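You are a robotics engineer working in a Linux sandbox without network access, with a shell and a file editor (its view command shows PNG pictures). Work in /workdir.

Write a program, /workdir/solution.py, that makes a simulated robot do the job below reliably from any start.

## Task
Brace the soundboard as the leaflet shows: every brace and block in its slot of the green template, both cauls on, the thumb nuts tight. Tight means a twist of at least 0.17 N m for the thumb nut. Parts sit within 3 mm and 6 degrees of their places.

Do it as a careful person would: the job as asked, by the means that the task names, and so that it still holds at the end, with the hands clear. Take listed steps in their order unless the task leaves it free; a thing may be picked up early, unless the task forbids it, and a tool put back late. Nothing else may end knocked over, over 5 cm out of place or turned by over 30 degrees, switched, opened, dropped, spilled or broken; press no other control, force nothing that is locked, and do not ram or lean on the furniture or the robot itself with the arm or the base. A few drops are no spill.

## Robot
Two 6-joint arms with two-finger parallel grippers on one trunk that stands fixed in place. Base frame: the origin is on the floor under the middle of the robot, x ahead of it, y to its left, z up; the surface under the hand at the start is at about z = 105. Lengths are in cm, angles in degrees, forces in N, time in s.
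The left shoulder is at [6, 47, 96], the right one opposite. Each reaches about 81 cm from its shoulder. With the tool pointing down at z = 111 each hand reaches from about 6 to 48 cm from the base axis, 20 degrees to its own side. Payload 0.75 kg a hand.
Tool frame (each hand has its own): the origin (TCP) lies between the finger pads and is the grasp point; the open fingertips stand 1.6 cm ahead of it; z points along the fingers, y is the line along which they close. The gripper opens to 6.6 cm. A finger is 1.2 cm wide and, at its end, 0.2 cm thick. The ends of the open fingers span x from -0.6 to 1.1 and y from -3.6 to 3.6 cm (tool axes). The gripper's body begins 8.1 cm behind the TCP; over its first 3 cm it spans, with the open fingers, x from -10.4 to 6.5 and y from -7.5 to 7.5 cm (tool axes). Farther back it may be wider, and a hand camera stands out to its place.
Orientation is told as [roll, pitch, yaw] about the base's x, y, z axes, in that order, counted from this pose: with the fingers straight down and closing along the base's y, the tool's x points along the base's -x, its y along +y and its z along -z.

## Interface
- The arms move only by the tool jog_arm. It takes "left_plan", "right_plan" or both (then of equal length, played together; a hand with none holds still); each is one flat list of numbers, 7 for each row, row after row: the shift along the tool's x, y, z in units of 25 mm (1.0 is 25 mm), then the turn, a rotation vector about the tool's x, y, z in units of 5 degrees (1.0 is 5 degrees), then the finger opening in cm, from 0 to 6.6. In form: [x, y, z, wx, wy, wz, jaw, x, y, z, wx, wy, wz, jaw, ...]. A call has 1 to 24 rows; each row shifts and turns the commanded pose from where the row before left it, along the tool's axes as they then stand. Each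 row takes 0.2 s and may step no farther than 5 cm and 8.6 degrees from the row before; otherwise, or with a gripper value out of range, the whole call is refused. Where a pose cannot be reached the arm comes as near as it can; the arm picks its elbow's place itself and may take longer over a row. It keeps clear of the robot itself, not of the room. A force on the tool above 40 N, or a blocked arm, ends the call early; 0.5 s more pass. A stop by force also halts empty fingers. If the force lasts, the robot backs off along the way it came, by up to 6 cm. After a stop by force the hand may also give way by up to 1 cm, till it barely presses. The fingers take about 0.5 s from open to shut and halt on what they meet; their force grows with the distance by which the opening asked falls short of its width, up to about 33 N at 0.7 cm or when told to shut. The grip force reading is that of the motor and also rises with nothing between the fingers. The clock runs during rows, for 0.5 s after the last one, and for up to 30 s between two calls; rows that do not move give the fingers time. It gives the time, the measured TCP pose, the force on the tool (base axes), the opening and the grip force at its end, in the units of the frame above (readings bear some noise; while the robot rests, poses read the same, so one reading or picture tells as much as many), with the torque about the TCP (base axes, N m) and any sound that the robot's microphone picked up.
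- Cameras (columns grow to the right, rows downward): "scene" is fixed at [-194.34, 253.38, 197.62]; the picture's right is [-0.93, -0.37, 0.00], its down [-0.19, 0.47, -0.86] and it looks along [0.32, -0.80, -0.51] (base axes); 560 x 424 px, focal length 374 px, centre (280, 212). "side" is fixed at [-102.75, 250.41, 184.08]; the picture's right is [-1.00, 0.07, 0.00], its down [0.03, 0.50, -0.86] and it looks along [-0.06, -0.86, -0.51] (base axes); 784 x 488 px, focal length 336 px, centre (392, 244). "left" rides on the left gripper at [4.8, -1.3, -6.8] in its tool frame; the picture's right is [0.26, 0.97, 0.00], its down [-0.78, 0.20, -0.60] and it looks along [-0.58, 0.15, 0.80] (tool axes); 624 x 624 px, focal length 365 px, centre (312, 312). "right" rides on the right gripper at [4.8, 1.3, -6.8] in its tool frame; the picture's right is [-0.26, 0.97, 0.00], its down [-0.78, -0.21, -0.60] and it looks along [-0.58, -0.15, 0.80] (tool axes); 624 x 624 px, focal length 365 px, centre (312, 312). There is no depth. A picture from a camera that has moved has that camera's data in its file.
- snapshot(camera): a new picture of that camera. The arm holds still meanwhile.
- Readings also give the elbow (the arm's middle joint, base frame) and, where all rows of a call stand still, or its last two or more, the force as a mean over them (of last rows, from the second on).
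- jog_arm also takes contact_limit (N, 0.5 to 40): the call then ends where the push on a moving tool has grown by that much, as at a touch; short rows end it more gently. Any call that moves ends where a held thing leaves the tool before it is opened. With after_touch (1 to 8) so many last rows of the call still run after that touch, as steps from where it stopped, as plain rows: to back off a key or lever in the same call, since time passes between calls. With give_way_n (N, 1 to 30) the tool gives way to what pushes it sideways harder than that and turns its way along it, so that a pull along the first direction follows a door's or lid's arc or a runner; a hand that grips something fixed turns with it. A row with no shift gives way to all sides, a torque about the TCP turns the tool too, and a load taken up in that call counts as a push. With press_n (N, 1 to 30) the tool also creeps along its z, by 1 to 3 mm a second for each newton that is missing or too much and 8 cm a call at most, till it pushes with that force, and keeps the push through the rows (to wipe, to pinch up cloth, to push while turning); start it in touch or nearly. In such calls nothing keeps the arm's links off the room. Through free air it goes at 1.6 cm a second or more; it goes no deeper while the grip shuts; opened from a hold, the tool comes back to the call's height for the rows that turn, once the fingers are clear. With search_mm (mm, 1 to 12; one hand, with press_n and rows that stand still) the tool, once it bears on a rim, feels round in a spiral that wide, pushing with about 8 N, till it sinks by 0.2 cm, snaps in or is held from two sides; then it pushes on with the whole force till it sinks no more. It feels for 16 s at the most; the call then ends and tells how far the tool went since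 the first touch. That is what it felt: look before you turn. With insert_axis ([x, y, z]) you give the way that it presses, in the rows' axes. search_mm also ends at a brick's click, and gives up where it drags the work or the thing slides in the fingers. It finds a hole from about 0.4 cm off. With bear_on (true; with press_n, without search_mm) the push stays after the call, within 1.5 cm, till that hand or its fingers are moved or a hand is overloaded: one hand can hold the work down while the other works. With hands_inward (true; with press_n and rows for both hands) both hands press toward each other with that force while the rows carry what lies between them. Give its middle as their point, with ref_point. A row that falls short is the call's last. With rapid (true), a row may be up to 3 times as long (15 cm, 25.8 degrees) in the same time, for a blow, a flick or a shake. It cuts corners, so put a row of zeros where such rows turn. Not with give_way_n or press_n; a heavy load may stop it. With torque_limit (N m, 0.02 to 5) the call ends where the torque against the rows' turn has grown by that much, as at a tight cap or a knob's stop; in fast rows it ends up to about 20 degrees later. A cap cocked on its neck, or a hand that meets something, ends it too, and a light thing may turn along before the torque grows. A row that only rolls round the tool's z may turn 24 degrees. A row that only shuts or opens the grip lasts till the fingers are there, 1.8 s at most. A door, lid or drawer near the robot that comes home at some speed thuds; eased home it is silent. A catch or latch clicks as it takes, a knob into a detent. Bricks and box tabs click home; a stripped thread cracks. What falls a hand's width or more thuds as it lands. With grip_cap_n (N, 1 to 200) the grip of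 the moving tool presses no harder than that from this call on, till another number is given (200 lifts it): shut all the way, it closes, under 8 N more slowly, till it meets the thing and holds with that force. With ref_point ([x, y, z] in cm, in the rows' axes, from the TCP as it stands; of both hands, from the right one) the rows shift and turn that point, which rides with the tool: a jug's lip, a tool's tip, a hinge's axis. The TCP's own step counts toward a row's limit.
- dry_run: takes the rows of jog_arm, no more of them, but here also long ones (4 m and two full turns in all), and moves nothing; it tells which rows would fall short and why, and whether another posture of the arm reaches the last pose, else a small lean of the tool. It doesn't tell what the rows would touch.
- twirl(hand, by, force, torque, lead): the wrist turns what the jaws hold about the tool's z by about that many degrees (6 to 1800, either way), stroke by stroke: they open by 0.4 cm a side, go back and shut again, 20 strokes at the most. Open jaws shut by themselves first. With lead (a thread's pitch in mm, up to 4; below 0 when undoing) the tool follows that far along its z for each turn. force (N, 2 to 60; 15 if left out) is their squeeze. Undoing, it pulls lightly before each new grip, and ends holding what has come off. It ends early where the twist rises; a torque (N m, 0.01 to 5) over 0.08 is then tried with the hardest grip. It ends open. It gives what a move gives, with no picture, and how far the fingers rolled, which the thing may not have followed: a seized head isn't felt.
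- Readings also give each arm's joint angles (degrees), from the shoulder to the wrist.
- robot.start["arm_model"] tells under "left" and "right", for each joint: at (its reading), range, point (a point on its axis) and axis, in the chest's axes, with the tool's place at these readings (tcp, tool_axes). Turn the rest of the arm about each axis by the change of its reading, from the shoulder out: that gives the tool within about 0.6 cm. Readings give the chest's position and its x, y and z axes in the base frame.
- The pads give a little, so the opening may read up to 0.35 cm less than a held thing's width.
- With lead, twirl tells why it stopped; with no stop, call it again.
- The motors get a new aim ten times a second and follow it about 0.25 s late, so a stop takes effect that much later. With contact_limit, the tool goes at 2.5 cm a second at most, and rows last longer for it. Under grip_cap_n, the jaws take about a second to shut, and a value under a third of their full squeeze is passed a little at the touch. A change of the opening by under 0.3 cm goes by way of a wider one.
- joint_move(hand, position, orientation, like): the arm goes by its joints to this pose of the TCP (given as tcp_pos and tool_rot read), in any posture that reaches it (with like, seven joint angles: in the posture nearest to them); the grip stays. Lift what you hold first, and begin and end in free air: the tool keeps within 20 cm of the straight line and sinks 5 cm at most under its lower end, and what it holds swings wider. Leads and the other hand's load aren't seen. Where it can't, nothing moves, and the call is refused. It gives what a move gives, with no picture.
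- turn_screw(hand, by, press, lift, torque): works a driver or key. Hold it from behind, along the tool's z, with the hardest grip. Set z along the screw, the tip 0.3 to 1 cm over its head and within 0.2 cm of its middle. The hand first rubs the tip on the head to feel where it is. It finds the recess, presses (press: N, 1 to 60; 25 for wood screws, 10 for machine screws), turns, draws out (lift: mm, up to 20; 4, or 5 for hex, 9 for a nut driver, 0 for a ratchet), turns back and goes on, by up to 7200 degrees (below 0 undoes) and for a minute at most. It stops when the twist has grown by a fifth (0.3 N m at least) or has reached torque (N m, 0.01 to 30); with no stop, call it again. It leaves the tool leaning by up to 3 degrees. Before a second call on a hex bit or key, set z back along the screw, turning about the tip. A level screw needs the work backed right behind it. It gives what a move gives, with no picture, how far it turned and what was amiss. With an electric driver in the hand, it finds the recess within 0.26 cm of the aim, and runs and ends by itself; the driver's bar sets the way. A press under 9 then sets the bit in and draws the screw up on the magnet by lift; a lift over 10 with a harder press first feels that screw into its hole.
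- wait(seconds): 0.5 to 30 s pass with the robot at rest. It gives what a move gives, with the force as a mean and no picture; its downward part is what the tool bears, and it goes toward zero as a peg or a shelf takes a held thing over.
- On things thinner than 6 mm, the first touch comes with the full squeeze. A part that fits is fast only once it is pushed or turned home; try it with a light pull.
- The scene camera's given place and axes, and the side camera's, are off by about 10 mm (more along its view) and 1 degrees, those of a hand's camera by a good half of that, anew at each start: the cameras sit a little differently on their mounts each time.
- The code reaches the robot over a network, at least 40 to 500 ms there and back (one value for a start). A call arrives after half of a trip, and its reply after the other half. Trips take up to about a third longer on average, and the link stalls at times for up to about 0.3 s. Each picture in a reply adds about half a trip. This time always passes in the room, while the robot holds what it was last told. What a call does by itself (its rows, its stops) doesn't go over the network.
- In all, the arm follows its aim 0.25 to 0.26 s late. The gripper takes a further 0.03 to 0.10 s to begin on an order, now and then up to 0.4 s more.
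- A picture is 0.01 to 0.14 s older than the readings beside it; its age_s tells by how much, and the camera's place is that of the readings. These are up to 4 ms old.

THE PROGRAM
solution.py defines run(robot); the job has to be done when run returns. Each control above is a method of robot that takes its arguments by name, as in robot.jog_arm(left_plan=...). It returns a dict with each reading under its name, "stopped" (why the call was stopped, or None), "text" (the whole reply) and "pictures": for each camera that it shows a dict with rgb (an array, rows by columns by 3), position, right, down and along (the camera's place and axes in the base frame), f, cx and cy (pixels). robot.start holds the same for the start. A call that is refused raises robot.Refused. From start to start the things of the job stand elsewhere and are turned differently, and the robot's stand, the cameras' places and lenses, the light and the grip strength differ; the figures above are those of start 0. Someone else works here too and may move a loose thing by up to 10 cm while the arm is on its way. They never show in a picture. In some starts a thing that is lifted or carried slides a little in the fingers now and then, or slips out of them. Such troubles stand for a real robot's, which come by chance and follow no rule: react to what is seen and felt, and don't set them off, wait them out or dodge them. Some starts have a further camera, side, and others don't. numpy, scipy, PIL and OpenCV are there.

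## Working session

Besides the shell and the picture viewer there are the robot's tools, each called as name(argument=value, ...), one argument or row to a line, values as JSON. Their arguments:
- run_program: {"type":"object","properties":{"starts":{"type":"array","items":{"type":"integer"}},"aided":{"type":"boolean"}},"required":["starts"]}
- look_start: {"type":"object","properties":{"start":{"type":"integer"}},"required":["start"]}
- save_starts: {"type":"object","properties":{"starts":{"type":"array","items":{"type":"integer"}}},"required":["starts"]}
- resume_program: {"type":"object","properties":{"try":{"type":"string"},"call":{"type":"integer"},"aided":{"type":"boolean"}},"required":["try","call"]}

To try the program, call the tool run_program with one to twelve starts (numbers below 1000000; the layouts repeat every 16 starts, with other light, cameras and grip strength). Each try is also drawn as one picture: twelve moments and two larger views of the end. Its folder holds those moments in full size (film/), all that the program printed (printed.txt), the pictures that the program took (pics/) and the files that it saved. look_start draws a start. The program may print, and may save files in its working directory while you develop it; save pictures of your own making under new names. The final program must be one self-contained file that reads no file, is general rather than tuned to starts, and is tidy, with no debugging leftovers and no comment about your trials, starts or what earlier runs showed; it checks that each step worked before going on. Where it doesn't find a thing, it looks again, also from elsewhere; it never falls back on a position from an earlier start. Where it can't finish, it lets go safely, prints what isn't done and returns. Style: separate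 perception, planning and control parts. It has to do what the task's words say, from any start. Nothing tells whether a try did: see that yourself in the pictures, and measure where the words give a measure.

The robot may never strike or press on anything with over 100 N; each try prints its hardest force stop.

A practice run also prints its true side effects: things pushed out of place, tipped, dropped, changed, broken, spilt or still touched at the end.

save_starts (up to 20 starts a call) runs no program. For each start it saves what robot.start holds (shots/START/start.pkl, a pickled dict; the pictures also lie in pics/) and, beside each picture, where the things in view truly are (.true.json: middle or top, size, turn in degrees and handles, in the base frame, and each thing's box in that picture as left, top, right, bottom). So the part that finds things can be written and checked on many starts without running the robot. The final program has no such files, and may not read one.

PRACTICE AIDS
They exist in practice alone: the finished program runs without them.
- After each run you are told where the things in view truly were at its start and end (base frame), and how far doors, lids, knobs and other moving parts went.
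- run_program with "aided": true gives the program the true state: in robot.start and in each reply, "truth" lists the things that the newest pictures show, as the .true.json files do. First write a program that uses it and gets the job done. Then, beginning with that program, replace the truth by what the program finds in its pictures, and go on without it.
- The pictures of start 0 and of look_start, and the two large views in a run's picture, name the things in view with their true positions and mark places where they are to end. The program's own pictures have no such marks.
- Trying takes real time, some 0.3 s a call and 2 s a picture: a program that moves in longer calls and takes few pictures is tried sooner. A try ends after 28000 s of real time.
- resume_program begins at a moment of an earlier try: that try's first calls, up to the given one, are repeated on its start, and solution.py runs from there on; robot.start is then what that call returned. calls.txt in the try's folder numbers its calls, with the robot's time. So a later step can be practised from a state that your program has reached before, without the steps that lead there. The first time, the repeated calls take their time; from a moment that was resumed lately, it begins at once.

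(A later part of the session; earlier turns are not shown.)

```bash
cd /workdir; sed -n 1,95p src/b_vision.py; cat src/d_scene.py
```

```text
# ======================================================================================
# Perception: fitting known shapes to the edges in a picture
# ======================================================================================

class View:
    """One picture of a hand camera, with the arm's state when it was taken."""

    def __init__(self, side, picture, joints, gap):
        self.side, self.joints, self.gap = side, joints, gap
        self.rgb = np.asarray(picture["rgb"])
        self.colours = self.rgb.astype(np.float32)
        self.focal = picture["f"]
        self.centre = np.array([picture["cx"], picture["cy"]])
        self.size = np.array(self.rgb.shape[1::-1])
        self.camera = self.tool = self.near_finger = None
        self.fingers = []

    def locate(self, camera, mount):
        self.camera, self.tool = camera, camera @ inverse(mount)
        self.fingers = [s.moved(self.tool) for shape in (FINGER_WEDGE, FINGER_ROOT) for s in finger_solids(self.gap, shape)]
        if self.near_finger is None:
            r, g, b = self.channels(1.0)
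            black = (np.maximum(np.maximum(r, g), b) < 100) & (r < 1.25 * b + 8) & (g < 1.25 * r + 6)
            black = cv2.morphologyEx((black & self.finger_mask(0.4)).astype(np.uint8), cv2.MORPH_OPEN, np.ones((5, 5)))
            self.near_finger = cv2.dilate(black | self.finger_mask(-0.1, True), np.ones((9, 9)))

    def project(self, points, camera=None):
        camera = self.camera if camera is None else camera
        local = (points - camera[:3, 3]) @ camera[:3, :3]
        return self.centre + self.focal * local[..., :2] / np.maximum(local[..., 2:], 0.05)

    def rays(self, pixels, camera=None):
        camera = self.camera if camera is None else camera
        flat = (np.asarray(pixels) - self.centre) / self.focal
        return np.concatenate([flat, np.ones_like(flat[..., :1])], axis=-1) @ camera[:3, :3].T

    def on_plane(self, pixels, height, camera=None):
        camera = self.camera if camera is None else camera
        rays = self.rays(pixels, camera)
        return camera[:3, 3] + rays * (height - camera[2, 3]) / np.minimum(rays[..., 2:], -0.02)

    def in_frame(self, pixels, border=3):
        return ((pixels > border) & (pixels < self.size - border)).all(axis=-1)

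    def sees(self, points, solids=(), margin=0.12):
        """Which points are in the picture and hidden neither by the fingers nor by the solids."""
        pixels = self.project(points)
        seen = self.in_frame(pixels) & (sample(self.near_finger, pixels) == 0)
        for solid in solids:
            seen[seen] = ~solid.hides(self.camera[:3, 3], points[seen], margin)
        return seen

    def finger_mask(self, margin=0.15, tips_only=False, cell=4):
        columns, rows = np.meshgrid(*(np.arange(cell / 2, n, cell) for n in self.size))
        far = self.camera[:3, 3] + 15 * self.rays(np.c_[columns.ravel(), rows.ravel()])
        solids = self.fingers[:2] if tips_only else self.fingers
        hidden = np.any([s.hides(self.camera[:3, 3], far, margin) for s in solids], axis=0)
        return cv2.resize(hidden.reshape(rows.shape).astype(np.uint8), tuple(self.size), interpolation=cv2.INTER_NEAREST) > 0

    def channels(self, blur=0.0):
        return cv2.split(cv2.GaussianBlur(self.colours, (0, 0), blur) if blur else self.colours)

    def silhouette(self, solid):
        depth = (solid.corners - self.camera[:3, 3]) @ self.camera[:3, 2] - 1.0
        ahead, behind = solid.corners[depth > 0], solid.corners[depth <= 0]
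        share = depth[depth > 0, None] / (depth[depth > 0, None] - depth[depth <= 0])
        corners = np.vstack([ahead, *(ahead[:, None] + share[..., None] * (behind - ahead[:, None]))])
        mask = np.zeros(self.rgb.shape[:2], np.uint8)
        if len(corners):
            cv2.fillConvexPoly(mask, cv2.convexHull(np.round((self.project(corners) - 0.5) * 8).astype(np.int32)), 1, shift=3)
        return mask > 0

    def green(self):
        r, g, b = self.channels(1.0)
        return (g > 1.2 * r + 4) & (g > 0.92 * b)


def sample(image, pixels):
    if image.ndim == 3:
        return np.stack([sample(image[..., c], pixels) for c in range(3)], axis=-1)
    return map_coordinates(image, [pixels[..., 1] - 0.5, pixels[..., 0] - 0.5], order=1, mode="nearest")


def marked(mask, pixels):
    return sample(mask.view(np.uint8), pixels) > 0


def find_steps(image, pixels, normals, reach):
    """Along each normal, where the image falls (or its colour changes) most steeply, and by how much per pixel."""
    offsets = np.arange(-np.ceil(reach) - 1.5, np.ceil(reach) + 1.51, 0.5)
    profile = sample(image, pixels[:, None] + normals[:, None] * offsets[:, None])
    fall = profile[:, :-2] - profile[:, 2:]
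    fall = (fall[:, :-2] + 2 * fall[:, 1:-1] + fall[:, 2:]) / 4


# --- What is where ---------------------------------------------------------------------------------

HALF_TURN = flat_pose(0, 0, 0, 180)
LEAFLET_X = 17.8
TEMPLATE_RIM = np.c_[template_outline()[0], np.zeros(len(template_outline()[0]))]
STRAY_RING = cylinder(11, 0, 1, facets=12).corners[::2]
GRID, GRID_ORIGIN, GRID_SHAPE = 0.2, np.array([0.0, -90.0]), (600, 900)


def grid_cells(points):
    """Row and column of points in the maps of the bench."""
    cells = ((points[..., :2] - GRID_ORIGIN) / GRID).astype(int)
    return np.clip(cells[..., 0], 0, GRID_SHAPE[0] - 1), np.clip(cells[..., 1], 0, GRID_SHAPE[1] - 1)


def paint(grid, points, value):
    """Sets the cells within the hull of the points."""
    corners = np.round(((points[:, 1::-1] - GRID_ORIGIN[::-1]) / GRID - 0.5) * 8).astype(np.int32)
    cv2.fillConvexPoly(grid, cv2.convexHull(corners), float(value), shift=3)


def grown(grid, margin):
    return cv2.dilate(grid, cv2.getStructuringElement(cv2.MORPH_ELLIPSE, (2 * round(margin / GRID) + 1,) * 2))


class Scene:
    """All that the pictures have shown so far."""

    def __init__(self):
        self.calibration = Calibration()
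        self.home, self.at_home = None, True
        self.counts = dict.fromkeys(itertools.product(SIDES, ("board", "fingers")), 0)
        self.parts, self.glimpses = [], []
        self.tint_samples = {side: np.zeros((0, 3)) for side in SIDES}
        self.bare = np.zeros(GRID_SHAPE, np.uint8)

    @property
    def board(self):
        return self.calibration.board()

    def locate(self, view):
        view.locate(self.calibration.camera(view.side, view.joints), self.calibration.mount(view.side))

    def solids(self, without=None):
        return [p.solid for p in self.parts if p is not without]

    def studs(self):
        return [s.moved(self.board) for s in STUD_SOLIDS]

    def learn_fingers(self, view):
        sighting = sight_fingers(view, self.calibration.mount(view.side), not self.counts[view.side, "fingers"])
        if sighting:
            self.counts[view.side, "fingers"] += 1
            self.calibration.add(sighting)
            self.locate(view)
        return bool(sighting)

    def learn_board(self, view, solids=()):
        """Uses the template's edges, where the picture shows them, to refine the calibration."""
        calibration = self.calibration
        if self.home is None:
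            guess = spot_board(view)
            if guess is None:
                return False
            calibration.board_guess = guess
        solids, filled = self.solids() + list(solids), [p.slot for p in self.parts if p.placed]
        for slack in ((0, 0), (1.5, 3.0)):
            doubt = calibration.camera_doubt(view.side, view.joints, *slack)
            rough = np.sqrt(np.diag(doubt)).max() > 0.5
            sighting = sight_board(view, self.board, solids, filled, np.linalg.inv(doubt), rough)
            if sighting:
                break
        say('  board', sighting and f6(difference(inverse(self.board) @ view.camera, sighting.camera)), sighting and 'rough' * int(rough))
        if not sighting:
            return False
        if not self.at_home and calibration.is_surprising(sighting):
            say('  SURPRISE')
            self.loosen_board(1.0, 2.0)
        self.counts[view.side, "board"] += 1
        before = self.board
        calibration.add(sighting)
        self.board_moved(before)
        self.locate(view)
        return True

    def board_moved(self, before):
        """Takes along what lies on the board."""
        self.home = self.board if self.home is None or self.at_home else self.home
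        for part in self.parts:
            if part.pose[2, 3] > BOARD_Z - 0.5:
                part.pose = self.board @ inverse(before) @ part.pose

    def loosen_board(self, shift, angle, guess=None):
        before, self.at_home = self.board, False
        self.calibration.loosen_board(shift, angle, guess)
        self.board_moved(before)

    def learn_tint(self, view):
        self.tint_samples[view.side] = np.vstack([self.tint_samples[view.side], bench_samples(view)[::3]])

    def colouring(self, view):
        return Colouring(view, bench_tint(self.tint_samples[view.side]), [BOARD_SOLID.moved(self.board)])

    def learn_parts(self, view):
        """Notes the loose parts in a picture, and forgets those that are gone. Gives the ones seen."""
        colouring = self.colouring(view)
        self.mark_bare(view, colouring.bare)
        for part in [p for p in self.parts if p.on_bench]:
            area = view.silhouette(part.solid) & ~colouring.hidden
            if view.sees(part.solid.corners).mean() > 0.4 and area.sum() > 60 and colouring.bare[area].mean() > 0.8:
                self.parts.remove(part)
        parts, glimpses = spot_parts(colouring)
        self.glimpses += glimpses
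        return [self.merge(found) for found in parts if found.distance < 62]

    def track(self, view, part):
        """Refines the pose of a part that is known to a few millimetres. Tells whether the picture shows it there."""
        kind, others = part.kind, self.solids(part)
        span = min(6.0, np.degrees(0.8 / kind.size[0]))
        freedoms = FLAT[:2] if kind is NUT else FLAT
        found = search_part(kind, part.pose, view, freedoms, (0.4, 0.4, span)[:len(freedoms)], others)
        fit = fit_part(kind, found, [view], others, freedoms, (0.15, 0.3, 0, 0, 0, span))
        say('  track', fit and (f6(difference(part.pose, fit.pose)[[0, 1, 5]]), f6(fit.errors[[0, 1, 5]]), '%.2f' % fit.agreement))
        if not fit or fit.agreement < 0.45:
            return False
        part.pose = nudged(part.pose, believed_step(kind, part.pose, fit, view))
        return not (part.on_bench and kind.slim and wrong_length(self.colouring(view), part) > 1.1)

    def track_nut(self, view, nut):
        """Refines the place of a nut on its stud; along the line of sight it is kept near its height."""
        found = search_part(NUT, nut.pose, view, (0, 1, 2), (0.5, 0.5, 0.4))
        fit = fit_part(NUT, found, [view], (), (0, 1, 2), (0.3,) * 6)
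        say('  tracknut', fit and (f6(fit.pose[:3, 3] - nut.pose[:3, 3]), '%.2f' % fit.agreement))
        if not fit or fit.agreement < 0.45:
            return False
        step, sight = fit.pose[:3, 3] - nut.pose[:3, 3], unit(fit.pose[:3, 3] - view.camera[:3, 3])
        weighted = sight * (1, 1, 4)
        nut.pose = shifted(nut.pose, step - sight * (weighted @ step) / (weighted @ sight))
        return True

    def misfit_in_place(self, views, part):
        """How far from home the pictures show a placed part's worst end; infinite where they don't show it well."""
        kind, length, sunk = part.kind, part.kind.size[0], part.slot < len(SLOTS)
        others = self.solids(part) + self.studs() * (kind is not NUT)
        swing, play = np.degrees(1 / length), 0.04 if kind.family != "caul" else 0.08
        found = search_part(kind, part.pose, views[0], (0, 2, 4), (0.2, 0.5, 0.4 * swing), others, sunk)
        fit = fit_part(kind, found, views, others, range(6), (0.15, play, 0.3, 0.7, 0.6 * swing, 2 * play * swing), sunk=sunk)
        if not fit:
            return np.inf
        step = np.abs(difference(part.pose, fit.pose))
        rise, doubt = (x[2] + x[4] / swing / 2 for x in (step, fit.errors))
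        say('  inplace', len(views), f6(difference(part.pose, fit.pose)), 'rise %.2f doubt %.2f a %.2f' % (rise, doubt, fit.agreement))
        return max(rise, step[:2].max() - 0.15) if fit.agreement > 0.55 and doubt < 0.3 else np.inf

    def merge(self, found):
        """Enters a part that a picture shows, as a new one or as a better measure of a known one. Gives the entry."""
        touched = [p for p in self.parts if p.on_bench and (p.overlaps(found) or np.linalg.norm(p.centre - found.centre) < 1.4)]
        for part in touched:
            piece = part.kind.size[0] > found.kind.size[0] and part.solid.clearance(found.core).max() < 0.3
            if piece and found.distance > 0.8 * part.distance:
                return None
        twin = next((p for p in touched if np.linalg.norm(p.centre - found.centre) < 1.4), None)
        self.parts = [p for p in self.parts if p is twin or p not in touched] + [found] * (twin is None)
        if twin is None:
            return found
        same = twin.kind is found.kind
        if same:
            if twin.pose[:3, 0] @ found.pose[:3, 0] < 0:
                found.pose, found.notch_votes = found.pose @ HALF_TURN, -found.notch_votes
            twin.notch_votes += found.notch_votes
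        if found.distance < max(twin.distance, 30):
            twin.kind, twin.pose, twin.distance = found.kind, found.pose, found.distance
            twin.notch_votes = twin.notch_votes if same else found.notch_votes
        return twin

    def mark_bare(self, view, bare):
        rows, columns = np.mgrid[2:GRID_SHAPE[0]:5, 2:GRID_SHAPE[1]:5]
        ground = np.dstack([GRID_ORIGIN[0] + GRID * (rows + 0.5), GRID_ORIGIN[1] + GRID * (columns + 0.5), rows * 0 + TABLE_Z])
        pixels = view.project(ground)
        seen = view.in_frame(pixels) & (np.linalg.norm(ground - view.camera[:3, 3], axis=2) < 65)
        seen &= sample(cv2.erode(bare.astype(np.uint8), np.ones((5, 5))), pixels) > 0
        self.bare |= cv2.resize(seen.astype(np.uint8), GRID_SHAPE[::-1], interpolation=cv2.INTER_NEAREST)

    def bench_limits(self):
        """The least and greatest x and y of the bench, in the frame that the board had at first."""
        cells = np.argwhere(cv2.erode(self.bare, np.ones((11, 11)))[::5, ::5])
        if len(cells) < 500:
            return np.array([-20.0, -60.0]), np.array([36.0, 60.0])
        points = carry(inverse(self.home), np.c_[GRID_ORIGIN + 5 * GRID * cells, np.zeros(len(cells))])[:, :2]
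        return np.percentile(points, 0.2, axis=0) - 1, np.percentile(points, 99.8, axis=0) + 1

    def unexplained(self):
        """Patches of the bench that no known thing covers: first where something was glimpsed, then where nothing was seen."""
        low, high = self.bench_limits()
        bench = np.zeros(GRID_SHAPE, np.float32)
        paint(bench, carry(self.home, box((low[0], high[0] - 2), (low[1], high[1]), (0, 1)).corners), 1)
        free = (bench > 0) & (self.relief().wide < TABLE_Z + 0.1)
        glimpses = [g for g in self.glimpses if free[grid_cells(g)].mean() > 0.6 and self.bare[grid_cells(g)].mean() < 0.7]
        unknown = free & (self.bare == 0) & (cv2.erode(bench, np.ones((21, 21))) > 0)
        count, labels = cv2.connectedComponents(cv2.morphologyEx(unknown.astype(np.uint8), cv2.MORPH_OPEN, np.ones((5, 5))))
        patches = sorted((np.argwhere(labels == n) for n in range(1, count)), key=len, reverse=True)
        return (sorted(glimpses, key=lambda g: -np.ptp(g, axis=0).max())
                + [np.c_[GRID_ORIGIN + GRID * cells, np.full(len(cells), TABLE_Z)] for cells in patches])

    def in_the_way(self, goal, points):
        """Which sets of points (..., n, 3) the board would come too near, were it slid to this point."""
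        here = BOARD_SOLID.moved(self.board)
        swept = Solid(np.vstack([here.corners, here.corners + goal - self.board[:3, 3]]))
        return swept.clearance(points).min(axis=-1) < np.minimum(2.2, here.clearance(points).min(axis=-1) - 0.4)

    def obstacles(self, goal):
        return [p for p in self.parts if p.on_bench and self.in_the_way(goal, carry(p.pose, PART_SKIN[p.kind]))]

    def missing(self):
        """The kinds of which fewer are known than the job needs."""
        return [kind for kind in KINDS if sum(p.kind is kind for p in self.parts) < kind.count]

    def surplus(self):
        """The loose parts of kinds of which too many are known, those seen least well first."""
        parts = [p for p in self.parts if p.on_bench and sum(q.kind is p.kind for q in self.parts) > p.kind.count]
        return sorted(parts, key=lambda p: -p.distance)

    def relief(self, without=None):
        """The height of everything on and round the bench."""
        low, high = self.bench_limits()
        fixed = [(box((-60, 60), (low[1] - 40, low[1] - 1), (0, 1)).corners, 106),
                 (box((-60, 60), (high[1] + 12, high[1] + 40), (0, 1)).corners, 106),
                 (box((high[0] + 1, 70), (-99, 99), (0, 1)).corners, 200)]
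        fixed += [(box((LEAFLET_X + 0.3 * (z - TABLE_Z), 38), (-22, 21), (0, 1)).corners, z + 1) for z in range(80, 107)]
        tops = [(carry(self.home, corners), z) for corners, z in fixed]
        tops += [(carry(self.board, BOARD_SOLID.corners), BOARD_Z), (carry(self.board, TEMPLATE_RIM), TEMPLATE_Z)]
        tops += [(s.corners, s.corners[:, 2].max()) for s in self.solids(without) + self.studs()]
        heights, strays = np.full((2, *GRID_SHAPE), TABLE_Z, np.float32)
        for corners, z in sorted(tops, key=lambda top: top[1]):
            paint(heights, corners, z)
        for part in sorted((p for p in self.parts if p is not without and p.on_bench), key=lambda p: p.kind.size[2]):
            paint(strays, (part.solid.corners[:, None] + STRAY_RING).reshape(-1, 3), part.solid.corners[:, 2].max())
        return Relief(heights, strays)


class Relief:
    """A height map, widened by three margins and also by how far loose things may have been moved."""

    def __init__(self, heights, strays):
        self.close, self.snug, self.wide = (grown(heights, margin) for margin in (0.2, 0.6, 1.2))
        self.roomy = np.maximum(self.wide, strays)

    def headroom(self, points, level):
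        """The least height of a set of points (..., n, 3) above one of the maps."""
        return (points[..., 2] - level[grid_cells(points)]).min(axis=-1)
```

```bash
cd /workdir; cat src/e_planning.py
```

```text
# ======================================================================================
# Planning: grasps, viewpoints and routes
# ======================================================================================

HAND_SOLIDS = [box((-3.3, 3.6), (-7.5, 7.5), (-13, -8.1)), box((3.0, 6.5), (-3.3, 3.3), (-10.5, -6.6)),
               box((-10.4, -3), (-4, 4), (-14, -8.1)), box((-4, 4), (-4, 4), (-24, -13))]
LEAST_SPARE, WORKING_SPARE, STROKE_SPARE = 0.8, 1.1, 1.6
GOOD_STROKE = 11        # poses, 5 degrees apart
CARRY_COST = 3.0
NUT_GAP, NUT_OPENING = 2.38, 4.0
ARM_STIFFNESS = 7.0     # upward, in N for a cm
MARGIN_LOW, MARGIN_HIGH = np.array([5, 5, 3, 5, 5, 10]), np.array([5, 0.5, 5, 5, 4, 10])
WEDGE_SKIN = np.vstack([skin(FINGER_WEDGE, 0.45), skin(FINGER_ROOT, 1.5)])
BODY_SKIN = np.vstack([skin(s, 1.8) for s in HAND_SOLIDS])


def finger_skin(gap):
    return np.vstack([(WEDGE_SKIN + (0, gap / 2, 0)) * (1, s, 1) for s in (1, -1)])


def in_range(joints):
    return ((joints > JOINT_LOW + MARGIN_LOW) & (joints < JOINT_HIGH - MARGIN_HIGH)).all(axis=-1)


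def spare_reach(calibration, side, tools):
    """How much farther the wrist could reach at these poses; below zero where they are out of range."""
    joints, spare = calibration.joints_for(side, tools)
    return np.where(in_range(joints), spare, -1.0)


def hand_is_clear(relief, tool, gaps, margin=0.1):
    """Whether the fingers, at each of these openings, and the hand's body touch nothing."""
    return (all(relief.headroom(carry(tool, finger_skin(gap)), relief.close) > margin for gap in gaps)
            and relief.headroom(carry(tool, BODY_SKIN), relief.wide) > 0.3)


@dataclass(eq=False)
class Grasp:
    """The tool's pose in the part's frame before and after the fingers shut, and the part's width between them.

    The two differ where the hand comes in aslant, to reach farther, and the fingers turn the part square.
    """
    tool: np.ndarray
    held: np.ndarray
    width: float
    opening: float
    slant: float
    cost: float


def pinch(point, yaw, lean, roll=0.0):
    """The tool pose that puts the middle of the fingertips on a point."""
    tool = pose(rotation=rot(2, yaw) @ rot(0, roll)) @ tool_pose((0, 0, 0), 0, lean)
    return shifted(tool, np.asarray(point) - carry(tool, (PAD_X, 0, TIP_Z)))


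def nut_pinch(yaw, lean):
    return pose(rotation=rot(2, yaw)) @ pinch((0, 0, 1.05), 0, lean) @ pose((0, 0, 0.5))


def grasps_of(kind):
    length, width, _ = kind.size
    if kind is NUT:
        return [Grasp(nut_pinch(yaw, lean), nut_pinch(yaw, lean), width, width + 1.2, 0, (lean / 30) ** 2)
                for yaw in range(0, 360, 15) for lean in range(0, 61, 5)]
    rolls = {"brace": (0, -12, 12, -22, 22, -30, 30, -36, 36), "block": (0, -12, 12, -22, 22), "caul": (0,)}[kind.family]
    if kind.family == "block":
        spots = [(0, foot, yaw) for foot in (1.1, 2.6, 4.4) for yaw in (0, 90, 180, 270)]
        spots += [(u, 4.4, yaw) for u, yaw in ((-1.2, 0), (1.2, 180))]
    else:
        offsets = [u for u in np.arange(-9, 9.1, 1.5) if abs(u) <= 0.3 * length - 1 or not u]
        spots = [(u, 0.4 if kind is CAUL else 0.68, yaw) for u in offsets for yaw in (0, 180)
                 if not kind.notch or abs(u - kind.notch) > 1.9]
    first_touch = kind.notch if kind is UPPER_CROSS else 0
    grasps = []
    slants = [(roll, 0) for roll in rolls] + [(0, twist) for twist in (-12, 12, -22, 22) if kind.family == "block"]
    for (u, foot, yaw), lean, (roll, twist) in itertools.product(spots, range(-25, 76, 5), slants):
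        if lean > 55 + 4 * foot or (roll and (lean < 0 or lean % 10 or np.hypot(lean, roll) > 56)) or (twist and lean < 45):
            continue
        span = length if yaw % 180 else width
        point = (u, 0, foot + 0.49 * abs(np.sin(np.radians(lean))) + 0.004 * abs(roll))
        cost = ((lean / (30 if lean > 0 else 15)) ** 2 + ((u - first_touch) / 4) ** 2 + 0.7 * bool(yaw % 180) + 0.4 * foot
                + (2 + ((roll + twist) / 15) ** 2) * bool(roll + twist))
        opening = min(span + 1.2 + 0.07 * abs(twist), 6.6)
        grasps.append(Grasp(pinch(point, yaw + twist, lean, roll), pinch(point, yaw, lean), span, opening, roll + twist, cost))
    return grasps


GRASPS = {kind: grasps_of(kind) for kind in KINDS}
COLLAR_GRASPS = [Grasp(pinch((0, 0, 0.9), yaw, lean), None, 1.5, 3.2, 0, (lean / 30) ** 2)
                 for yaw in range(-90, 91, 15) for lean in range(0, 46, 5)]
END_GRASPS = [Grasp(tool, tool, LOWER_CROSS.size[1], LOWER_CROSS.size[1] + 1.2, 0, (lean / 30) ** 2)
              for u, yaw, lean in itertools.product((-12, -10.5), (0, 180), range(0, 56, 5))
              for tool in [pinch((u, 0, 0.62 + 0.49 * np.sin(np.radians(lean))), yaw, lean)]]


def ways_to_lie(number):
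    """The poses, in the board's frame, in which a part is right in this place."""
    kind, place = PLACES[number]
    return place @ pose(rotation=rot(2, np.arange(0, 360, 360 if kind.notch else 15 if kind is NUT else 180)))


def posture_costs(calibration, side, tools):
    """How awkward it is to work at these poses; infinite where they are out of reach."""
    joints, spare = calibration.joints_for(side, tools)
    costs = 2.0 / np.maximum(spare, 0.1) + (joints[..., 5] / 150) ** 4 + (joints[..., 3] / 70) ** 2
    return np.where((spare > WORKING_SPARE) & in_range(joints), costs, np.inf)


def places_on_bench(scene, relief, kind):
    """Free places on the bench where a part can be set down to be taken anew."""
    low, high = scene.bench_limits()
    places = np.array(list(itertools.product(np.arange(low[0] + 6, 16, 6), np.arange(low[1] + 8, high[1] - 6, 6), [TABLE_Z],
                                             range(0, 360 if kind.notch else 180, 30))))
    poses = scene.home @ pose(places[:, :3], rot(2, places[:, 3]))
    points = carry_all(poses, PART_SKIN[kind])
    free = (relief.wide[grid_cells(points)].max(axis=1) < TABLE_Z + 0.1) & (scene.bare[grid_cells(points)].mean(axis=1) > 0.8)
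    return poses[free & (carry_all(inverse(scene.home), points)[..., :2] > low + 3).all(axis=(1, 2))]


def places_on_template(scene, relief, kind):
    """Free places on the template, which both arms reach, where a part stands firmly."""
    places = np.array(list(itertools.product(np.arange(-12, 12.1, 1.5), np.arange(-18, 18.1, 1.5), [TEMPLATE_Z],
                                             range(0, 360 if kind.notch else 180, 15))))
    local = pose(places[:, :3], rot(2, places[:, 3]))
    length, width, _ = kind.size
    feet = np.array([[(x * length * along, y * (width / 2 + out), 0) for along in np.linspace(0.2, 0.45, 6) for out in (-0.15, 0.2)]
                     for x, y in itertools.product((1, -1), repeat=2)])
    green = on_green(carry_all(local[:, None], feet)).reshape(len(local), 4, 6, 2).all(axis=3)
    poses = scene.board @ local[(green.mean(axis=2) > 0.4).all(axis=1)]
    poses = poses[relief.snug[grid_cells(carry_all(poses, PART_SKIN[kind]))].max(axis=1, initial=0) < TEMPLATE_Z + 0.1]
    return poses[np.random.default_rng(0).permutation(len(poses))[:200]]


@dataclass
class Carry:
    """One arm takes a part with this grasp and sets it down at this pose."""
    side: str
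    grasp: Grasp
    goal: np.ndarray


def plan_carries(scene, part, goals, shunned=(), busy=None):
    """The easiest series of up to three carries that brings a part to one of the goals, and its cost.

    The shunned grasps, pairs of side and grasp, are avoided for the first carry. The busy arm doesn't make the last.
    """
    relief = scene.relief(part)
    direct = search_carries(scene, relief, part, goals, np.zeros((0, 4, 4)), shunned, busy)
    if direct[1] < 2 * CARRY_COST + 2:
        return direct
    rests = np.concatenate([places_on_bench(scene, relief, part.kind), places_on_template(scene, relief, part.kind)])
    return min(direct, search_carries(scene, relief, part, goals, rests, shunned, busy), key=lambda plan: plan[1])


def search_carries(scene, relief, part, goals, rests, shunned, busy):
    grasps = GRASPS[part.kind]
    nodes = np.concatenate([[part.pose], goals, rests])
    first_rest = 1 + len(goals)
    square = np.flatnonzero([not g.slant for g in grasps])
    tools, helds, own = (np.array([getattr(g, name) for g in grasps]) for name in ("tool", "held", "cost"))
    shapes, shape_of = np.unique(helds.round(6), axis=0, return_inverse=True)
    put = np.array([posture_costs(scene.calibration, side, nodes[:, None] @ shapes)[:, shape_of.ravel()] for side in SIDES])
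    take = np.full_like(put, np.inf)
    take[:, first_rest:, square] = put[:, first_rest:, square]
    take[:, 0] = [posture_costs(scene.calibration, side, part.pose @ tools) for side in SIDES]
    take += own + CARRY_COST
    put[:, 0] = np.inf
    put[:, 1:first_rest] += np.where([bool(g.slant) for g in grasps], np.inf, 0)
    put[[side == busy for side in SIDES], 1:first_rest] = np.inf
    for side, grasp in shunned:
        take[SIDES.index(side), 0, grasps.index(grasp)] += 3
    checked = set()
    for _ in range(300):
        cost, path = cheapest_path(take, put, first_rest)
        if path is None:
            break
        blocked = False
        for s, g, start, end in path:
            for table, node, tool in ((take, start, grasps[g].tool), (put, end, grasps[g].held)):
                if (id(table), node, g) not in checked:
                    checked.add((id(table), node, g))
                    if not hand_is_clear(relief, nodes[node] @ tool, (grasps[g].width + 0.4, grasps[g].opening)):
                        table[:, node, g], blocked = np.inf, True
        if not blocked:
            return [Carry(SIDES[s], grasps[g], nodes[end]) for s, g, _, end in path], cost
    return None, np.inf


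def cheapest_path(take, put, first_rest):
    """From node 0 to a goal, given the costs (side, node, grasp) of taking and putting. Steps are (side, grasp, from, to)."""
    reached = np.r_[0.0, np.full(take.shape[1] - 1, np.inf)]
    layers, best = [], (np.inf, None)
    for _ in range(3):
        holding = take + reached[:, None]
        origin = holding.argmin(axis=1)
        total = put + holding.min(axis=1)[:, None]
        total = np.moveaxis(total, 1, 0).reshape(len(reached), -1)
        layers.append((origin, total.argmin(axis=1)))
        reached = total.min(axis=1)
        node = 1 + reached[1:first_rest].argmin()
        if reached[node] < best[0]:
            best = reached[node], []
            for origin, choice in layers[::-1]:
                s, g = divmod(choice[node], take.shape[2])
                best[1].insert(0, (s, g, origin[s, g], node))
                node = origin[s, g]
        if best[0] < (len(layers) + 1) * (CARRY_COST + 0.5):
            break
    return best


def plan_steadying(scene, side, part, others):
    """The grasp by which an arm best holds the seated lower cross brace at its long end, clear of the other arm."""
    relief, tools = scene.relief(part), part.pose @ np.array([g.tool for g in END_GRASPS])
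    costs = posture_costs(scene.calibration, side, tools) + [g.cost for g in END_GRASPS]
    room = np.min([s.clearance(carry_all(tools, BODY_SKIN)).min(axis=1) for s in others], axis=0)
    costs += np.where(room > 1.5, np.maximum(5 - room, 0), np.inf)
    for n in np.argsort(costs):
        if np.isfinite(costs[n]) and hand_is_clear(relief, tools[n], (END_GRASPS[n].width + 0.4, END_GRASPS[n].opening)):
            return END_GRASPS[n]
    return None


def touch_way(top):
    """Poses and pushes, in a place's frame, that set a part down there from that height."""
    heights = np.r_[np.linspace(top, -0.1, 4), np.full(3, -0.1)]
    return pose(heights[:, None] * UP), np.array([0, 0, 0, 0, 1.5, 3.5, 3.5])[:, None] * -UP


def sway_way(ledge, top, along, across, twist, sink):
    """Poses and pushes that lower a part onto a ledge, swaying it along, across and round so that it finds its way in.

    They begin that far over the ledge. From the depth of sink on, the part is pushed instead of being aimed lower.
    """
    depth = np.r_[np.arange(-top, 0.4, 0.0225), 0.55, 0.6, 0.6]
    rows = np.arange(1, len(depth) + 1)[:, None]
    swing = np.sin(2 * np.pi * rows / (9, 4, 6.5)) * np.clip((len(depth) - 2 - rows) / 4, 0, 1)
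    down = ARM_STIFFNESS * np.maximum(depth - sink, 0)
    poses = pose(np.c_[swing[:, :2] * (along, across), ledge - np.minimum(depth, sink)], rot(2, twist * swing[:, 2]))
    return poses, np.c_[0.4 * np.minimum(down, 2)[:, None] * swing[:, :2], -down]


def circling_way(height, down, sideways, twist):
    """Poses and pushes that press a part down while pushing it round in circles, which eases it past friction."""
    beat = 2 * np.pi * np.arange(1, 17) / 8
    size = np.r_[0.3, 0.7, np.ones(11), 0.6, 0, 0]
    poses = pose(UP * height, rot(2, twist * size * np.cos(beat)))
    return poses, np.c_[sideways * size * np.cos(beat), sideways * size * np.sin(beat), np.full(16, -down)]


def plan_stroke(calibration, relief, side, seat, shift):
    """The widest clockwise sweep by which a hand can turn a nut once its seat is shifted so: tool poses, 5 degrees apart."""
    outward = seat + shift - shoulder(side)
    yaws = np.degrees(np.arctan2(outward[1], outward[0])) + np.arange(140, -141, -5)
    best = np.zeros((0, 4, 4))
    for lean in range(0, 56, 5):
        tools = shifted(nut_pinch(yaws, lean), seat)
        joints, spare = calibration.joints_for(side, shifted(tools, shift + 0.5 * UP))
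        good = (spare > STROKE_SPARE) & in_range(joints) & (joints[:, 4] > 22)
        good[good] = [hand_is_clear(relief, tool, (2.5, NUT_OPENING), 0.05) for tool in tools[good]]
        edges = np.flatnonzero(np.diff(np.r_[0, good, 0]))
        for first, last in zip(edges[::2], edges[1::2]):
            if last - first > 1.1 * len(best):
                best = tools[first:last]
    return best


def plan_handle(scene, shift):
    """The arm, the handle (board's frame), the grasp and the upward force that best slide the board so.

    The handle is a caul, before that a cross brace, and at first a stud's collar.
    A board that has turned is pushed off its middle, which turns it back.
    """
    placed = [p for p in scene.parts if p.placed]
    parts = [p for p in placed if p.kind is CAUL] or [p for p in placed if p.kind.notch]
    handles = [(inverse(scene.board) @ p.pose, p, [g for g in GRASPS[p.kind] if not g.slant]) for p in parts]
    handles += [(flat_pose(x, y, BOARD_Z, 0), None, COLLAR_GRASPS) for x, y in STUDS if not parts]
    askew = np.radians(yaw_of(inverse(scene.home) @ scene.board))
    righting = -askew * (FOOT_X ** 2 + FOOT_Y ** 2) / max(np.linalg.norm(shift), 8)
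    options = []
    for (handle, part, grasps), side in itertools.product(handles, SIDES):
        relief, tools = scene.relief(part), scene.board @ handle @ np.array([g.tool for g in grasps])
        lever = np.cross(tools[:, :3, 3] - scene.board[:3, 3], unit(shift))[:, 2]
        rock = 1.5 * unit((tools[:, :3, 3] - shoulder(side)) * (1, 1, 0))
        costs = sum(posture_costs(scene.calibration, side, shifted(tools, share * shift + rock)) for share in (0, 1.05))
        costs += np.abs(lever - righting) / 2 + [g.cost for g in grasps]
        if part is None:
            costs[np.abs(tools[:, :3, 1] @ unit(shift)) < 0.8] = np.inf
        clear = (n for n in np.argsort(costs)[:40]
                 if np.isfinite(costs[n]) and hand_is_clear(relief, tools[n], (grasps[n].width + 0.8, grasps[n].opening)))
        lift = -2.0 if part and part.kind.notch else 3.0
        options += [(costs[n], side, handle, grasps[n], lift) for n in itertools.islice(clear, 1)]
    return min(options, key=lambda option: option[0])[1:] if options else None


def best_stroke(scene, nut, board):
    """The arm that turns a nut by the widest stroke, with the board at this pose, and that stroke."""
    seat = PLACES[nut][1][:3, 3]
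    shift = board[:3, 3] - scene.board[:3, 3]
    relief = scene.relief(next((p for p in scene.parts if p.slot == nut), None))
    strokes = {side: plan_stroke(scene.calibration, relief, side, carry(scene.board, seat), shift) for side in SIDES}
    return max(strokes.items(), key=lambda item: len(item[1]))


def ease_at(scene, number, board):
    """How well an arm can work at a place with the board at this pose; from 1 up, well enough."""
    kind = PLACES[number][0]
    if kind is NUT:
        return len(best_stroke(scene, number, board)[1]) / GOOD_STROKE
    tools = board @ ways_to_lie(number)[:, None] @ np.array([g.held for g in GRASPS[kind] if not g.slant and tilt_of(g.held) > 129])
    return max(spare_reach(scene.calibration, side, tools).max() for side in SIDES) / (WORKING_SPARE + 0.3)


def plan_berth(scene, number):
    """The point to which the board has to be slid sideways for an arm to work at a place; None if it can stay."""
    best = ease_at(scene, number, scene.board), None
    if best[0] >= 1:
        return None
    low, high = scene.bench_limits()
    berths = []
    for distance in np.r_[-60:0:3, 3:61:3]:
        board = shifted(scene.board, distance * scene.home[:3, 1])
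        sideways = carry(inverse(scene.home) @ board, BOARD_SOLID.corners)[:, 1]
        if sideways.min() > low[1] + 3 and sideways.max() < high[1] - 1:
            berths.append((abs(distance) + 12 * len(scene.obstacles(board[:3, 3])), board))
    for _, board in sorted(berths, key=lambda berth: berth[0]):
        best = max(best, (ease_at(scene, number, board), board[:3, 3]), key=lambda option: option[0])
        if best[0] > 1.2:
            break
    return best[1]


def arm_solids(calibration, side, joints):
    """An arm's hand and links, coarsely."""
    tool = calibration.tool(side, joints)
    elbow, wrist, _ = arm_chain(side, joints)
    cube = box((-4.5, 4.5), (-4.5, 4.5), (-4.5, 4.5)).corners
    return ([s.moved(tool) for s in HAND_SOLIDS + [box((-2, 3.6), (-6, 6), (-8.1, 1.6))]]
            + [Solid(np.vstack([cube + a, cube + b])) for a, b in ((elbow, wrist), (shoulder(side), elbow))])


def within_reach(calibration, side, tools):
    """The poses, each drawn in towards the shoulder and kept within the joints' ranges."""
    tools = np.array(tools)
    for _ in range(4):
        lack = np.maximum(LEAST_SPARE + 0.3 - calibration.joints_for(side, tools)[1], 0)
        inward = unit((shoulder(side) - tools[..., :3, 3] + HAND * tools[..., :3, 2]) * (1, 1, 0))
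        tools = shifted(tools, inward * lack[..., None])
    return calibration.tool(side, np.clip(calibration.joints_for(side, tools)[0], JOINT_LOW + MARGIN_LOW + 0.1, JOINT_HIGH - MARGIN_HIGH - 0.1))


def straight(a, b, shift=3.0, angle=6.0):
    """Poses along the straight way from a to b, without a."""
    step = difference(a, b)
    count = int(max(1, np.ceil(np.linalg.norm(step[:3]) / shift), np.ceil(np.linalg.norm(step[3:]) / angle)))
    return blend(a, b, np.arange(1, count + 1) / count)


def plan_route(calibration, side, start, goal, points, relief, others):
    """Poses that take the tool up, across as low as is safe, and down to the goal; None if no way is clear.

    The points (tool axes) are those of the hand and of what it holds.
    """
    for lift in (0, 2, 4, 6, 9, 13, 18, 24):
        level = min(start[2, 3], goal[2, 3]) + lift
        ends = [shifted(t, UP * max(0, level - t[2, 3])) for t in (start, goal)]
        ends = [e if e[2, 3] == t[2, 3] else within_reach(calibration, side, e) for e, t in zip(ends, (start, goal))]
        joints = [calibration.joints_for(side, t)[0] for t in ends]
        share = np.linspace(0, 1, 61)
        across = calibration.tool(side, joints[0] + share[:, None] * (joints[1] - joints[0]))
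        floor = ends[0][2, 3] + share * (ends[1][2, 3] - ends[0][2, 3])
        across[1:-1] = within_reach(calibration, side, shifted(across, UP * (floor - across[:, 2, 3])[:, None]))[1:-1]
        swept = carry_all(across, points)
        if relief.headroom(swept, relief.roomy).min() < 1.2 or spare_reach(calibration, side, across[1:]).min() < 0:
            continue
        if any(solid.clearance(swept[::3, ::4]).min() < 2.0 for solid in others):
            continue
        steps = difference(across[:-1], across[1:])
        effort = np.maximum(np.linalg.norm(steps[:, :3], axis=1) / 3.6, np.linalg.norm(steps[:, 3:], axis=1) / 6.8)
        effort = np.concatenate([[0], np.cumsum(effort)])
        picks = np.searchsorted(effort, np.linspace(0, effort[-1] - 1e-9, int(effort[-1]) + 2)[1:])
        rise = list(straight(start, ends[0])) if ends[0][2, 3] > start[2, 3] else []
        fall = list(straight(ends[1], goal)) if ends[1][2, 3] > goal[2, 3] else []
        return rise + list(across[np.unique(np.r_[picks, 60])]) + fall
    return None


def plan_detour(calibration, side, start, goal, *surroundings):
    """The same by way of a pose nearer to the shoulder, where there is more room to turn."""
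    for end, back in itertools.product((start, goal), (10, 20)):
        inward = unit((shoulder(side) - end[:3, 3]) * (1, 1, 0))
        via = within_reach(calibration, side, shifted(end, back * inward + UP * max(0, 96 - end[2, 3])))
        legs = [plan_route(calibration, side, a, b, *surroundings) for a, b in ((start, via), (via, goal))]
        if all(legs):
            return legs[0] + legs[1]
    return None


def plan_looks(scene, side, points, near, distance, relief, others, slant=0.0, sides=()):
    """Tool poses from which the open hand's camera shows the points well, the best first.

    Wanted are a pose close to the given one, about that distance, a view about that far from the vertical,
    and, where directions are given, a view from well to one of those sides.
    """
    calibration = scene.calibration
    mount = calibration.mount(side)
    eye, middle = mount[:3, 3], points.mean(axis=0)
    heading = yaw_of(near @ pose(rotation=TOOL_DOWN))
    options = np.array(list(itertools.product(range(-90, 91, 15), range(-20, 41, 10), (8, 20, 32), (1, 1.3, 1.7, 2.2, 3))))
    yaw, lean, ahead, farther = options.T
    aim = unit(np.c_[-np.sin(np.radians(ahead)), -eye[1] / 12 + 0 * ahead, np.cos(np.radians(ahead))])
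    tools = tool_pose(middle, heading + yaw, lean)
    tools = tools @ pose(-eye - aim * (distance * farther)[:, None])
    cameras = tools @ mount
    local = carry_all(inverse(cameras), points)
    seen = (np.abs(local[..., :2]) < 0.8 * local[..., 2:]).all(axis=-1)
    in_tool = carry_all(inverse(tools), points)
    for finger in finger_solids(6.6) + finger_solids(6.6, FINGER_ROOT):
        seen &= ~finger.hides(eye, in_tool, 0.4)
    travel = difference(near, tools)
    steepness = np.degrees(np.arccos(unit(cameras[:, :3, 3] - middle)[:, 2]))
    costs = (12 * (1 - seen.mean(axis=1)) + 2 * np.log(farther) + ((steepness - slant) / 40) ** 2
             + np.linalg.norm(travel[:, :3], axis=1) / 40 + np.linalg.norm(travel[:, 3:], axis=1) / 60)
    if len(sides):
        costs += 10 * np.maximum(0.55 - (unit(cameras[:, :3, 3] - middle) @ np.transpose(sides)).max(axis=1), 0)
    costs[spare_reach(calibration, side, tools) < LEAST_SPARE + 0.3] = np.inf
    hand = np.vstack([BODY_SKIN, finger_skin(6.6)[::5]])
    blockers = [s for s in scene.solids() + others + [BOARD_SOLID.moved(scene.board)] if s.clearance(points).min() > 0.05]
    ranked = []
    for n in np.argsort(costs)[:120]:
        swept = carry(tools[n], hand)
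        if np.isinf(costs[n]) or len(ranked) == 12:
            break
        if relief.headroom(swept, relief.wide) > 1.5 and all(s.clearance(swept).min() > 3 for s in others):
            hidden = np.any([s.hides(cameras[n, :3, 3], points) for s in blockers], axis=0).mean() if blockers else 0
            ranked.append((costs[n] + 10 * hidden, n))
    return [tools[n] for _, n in sorted(ranked)]
```

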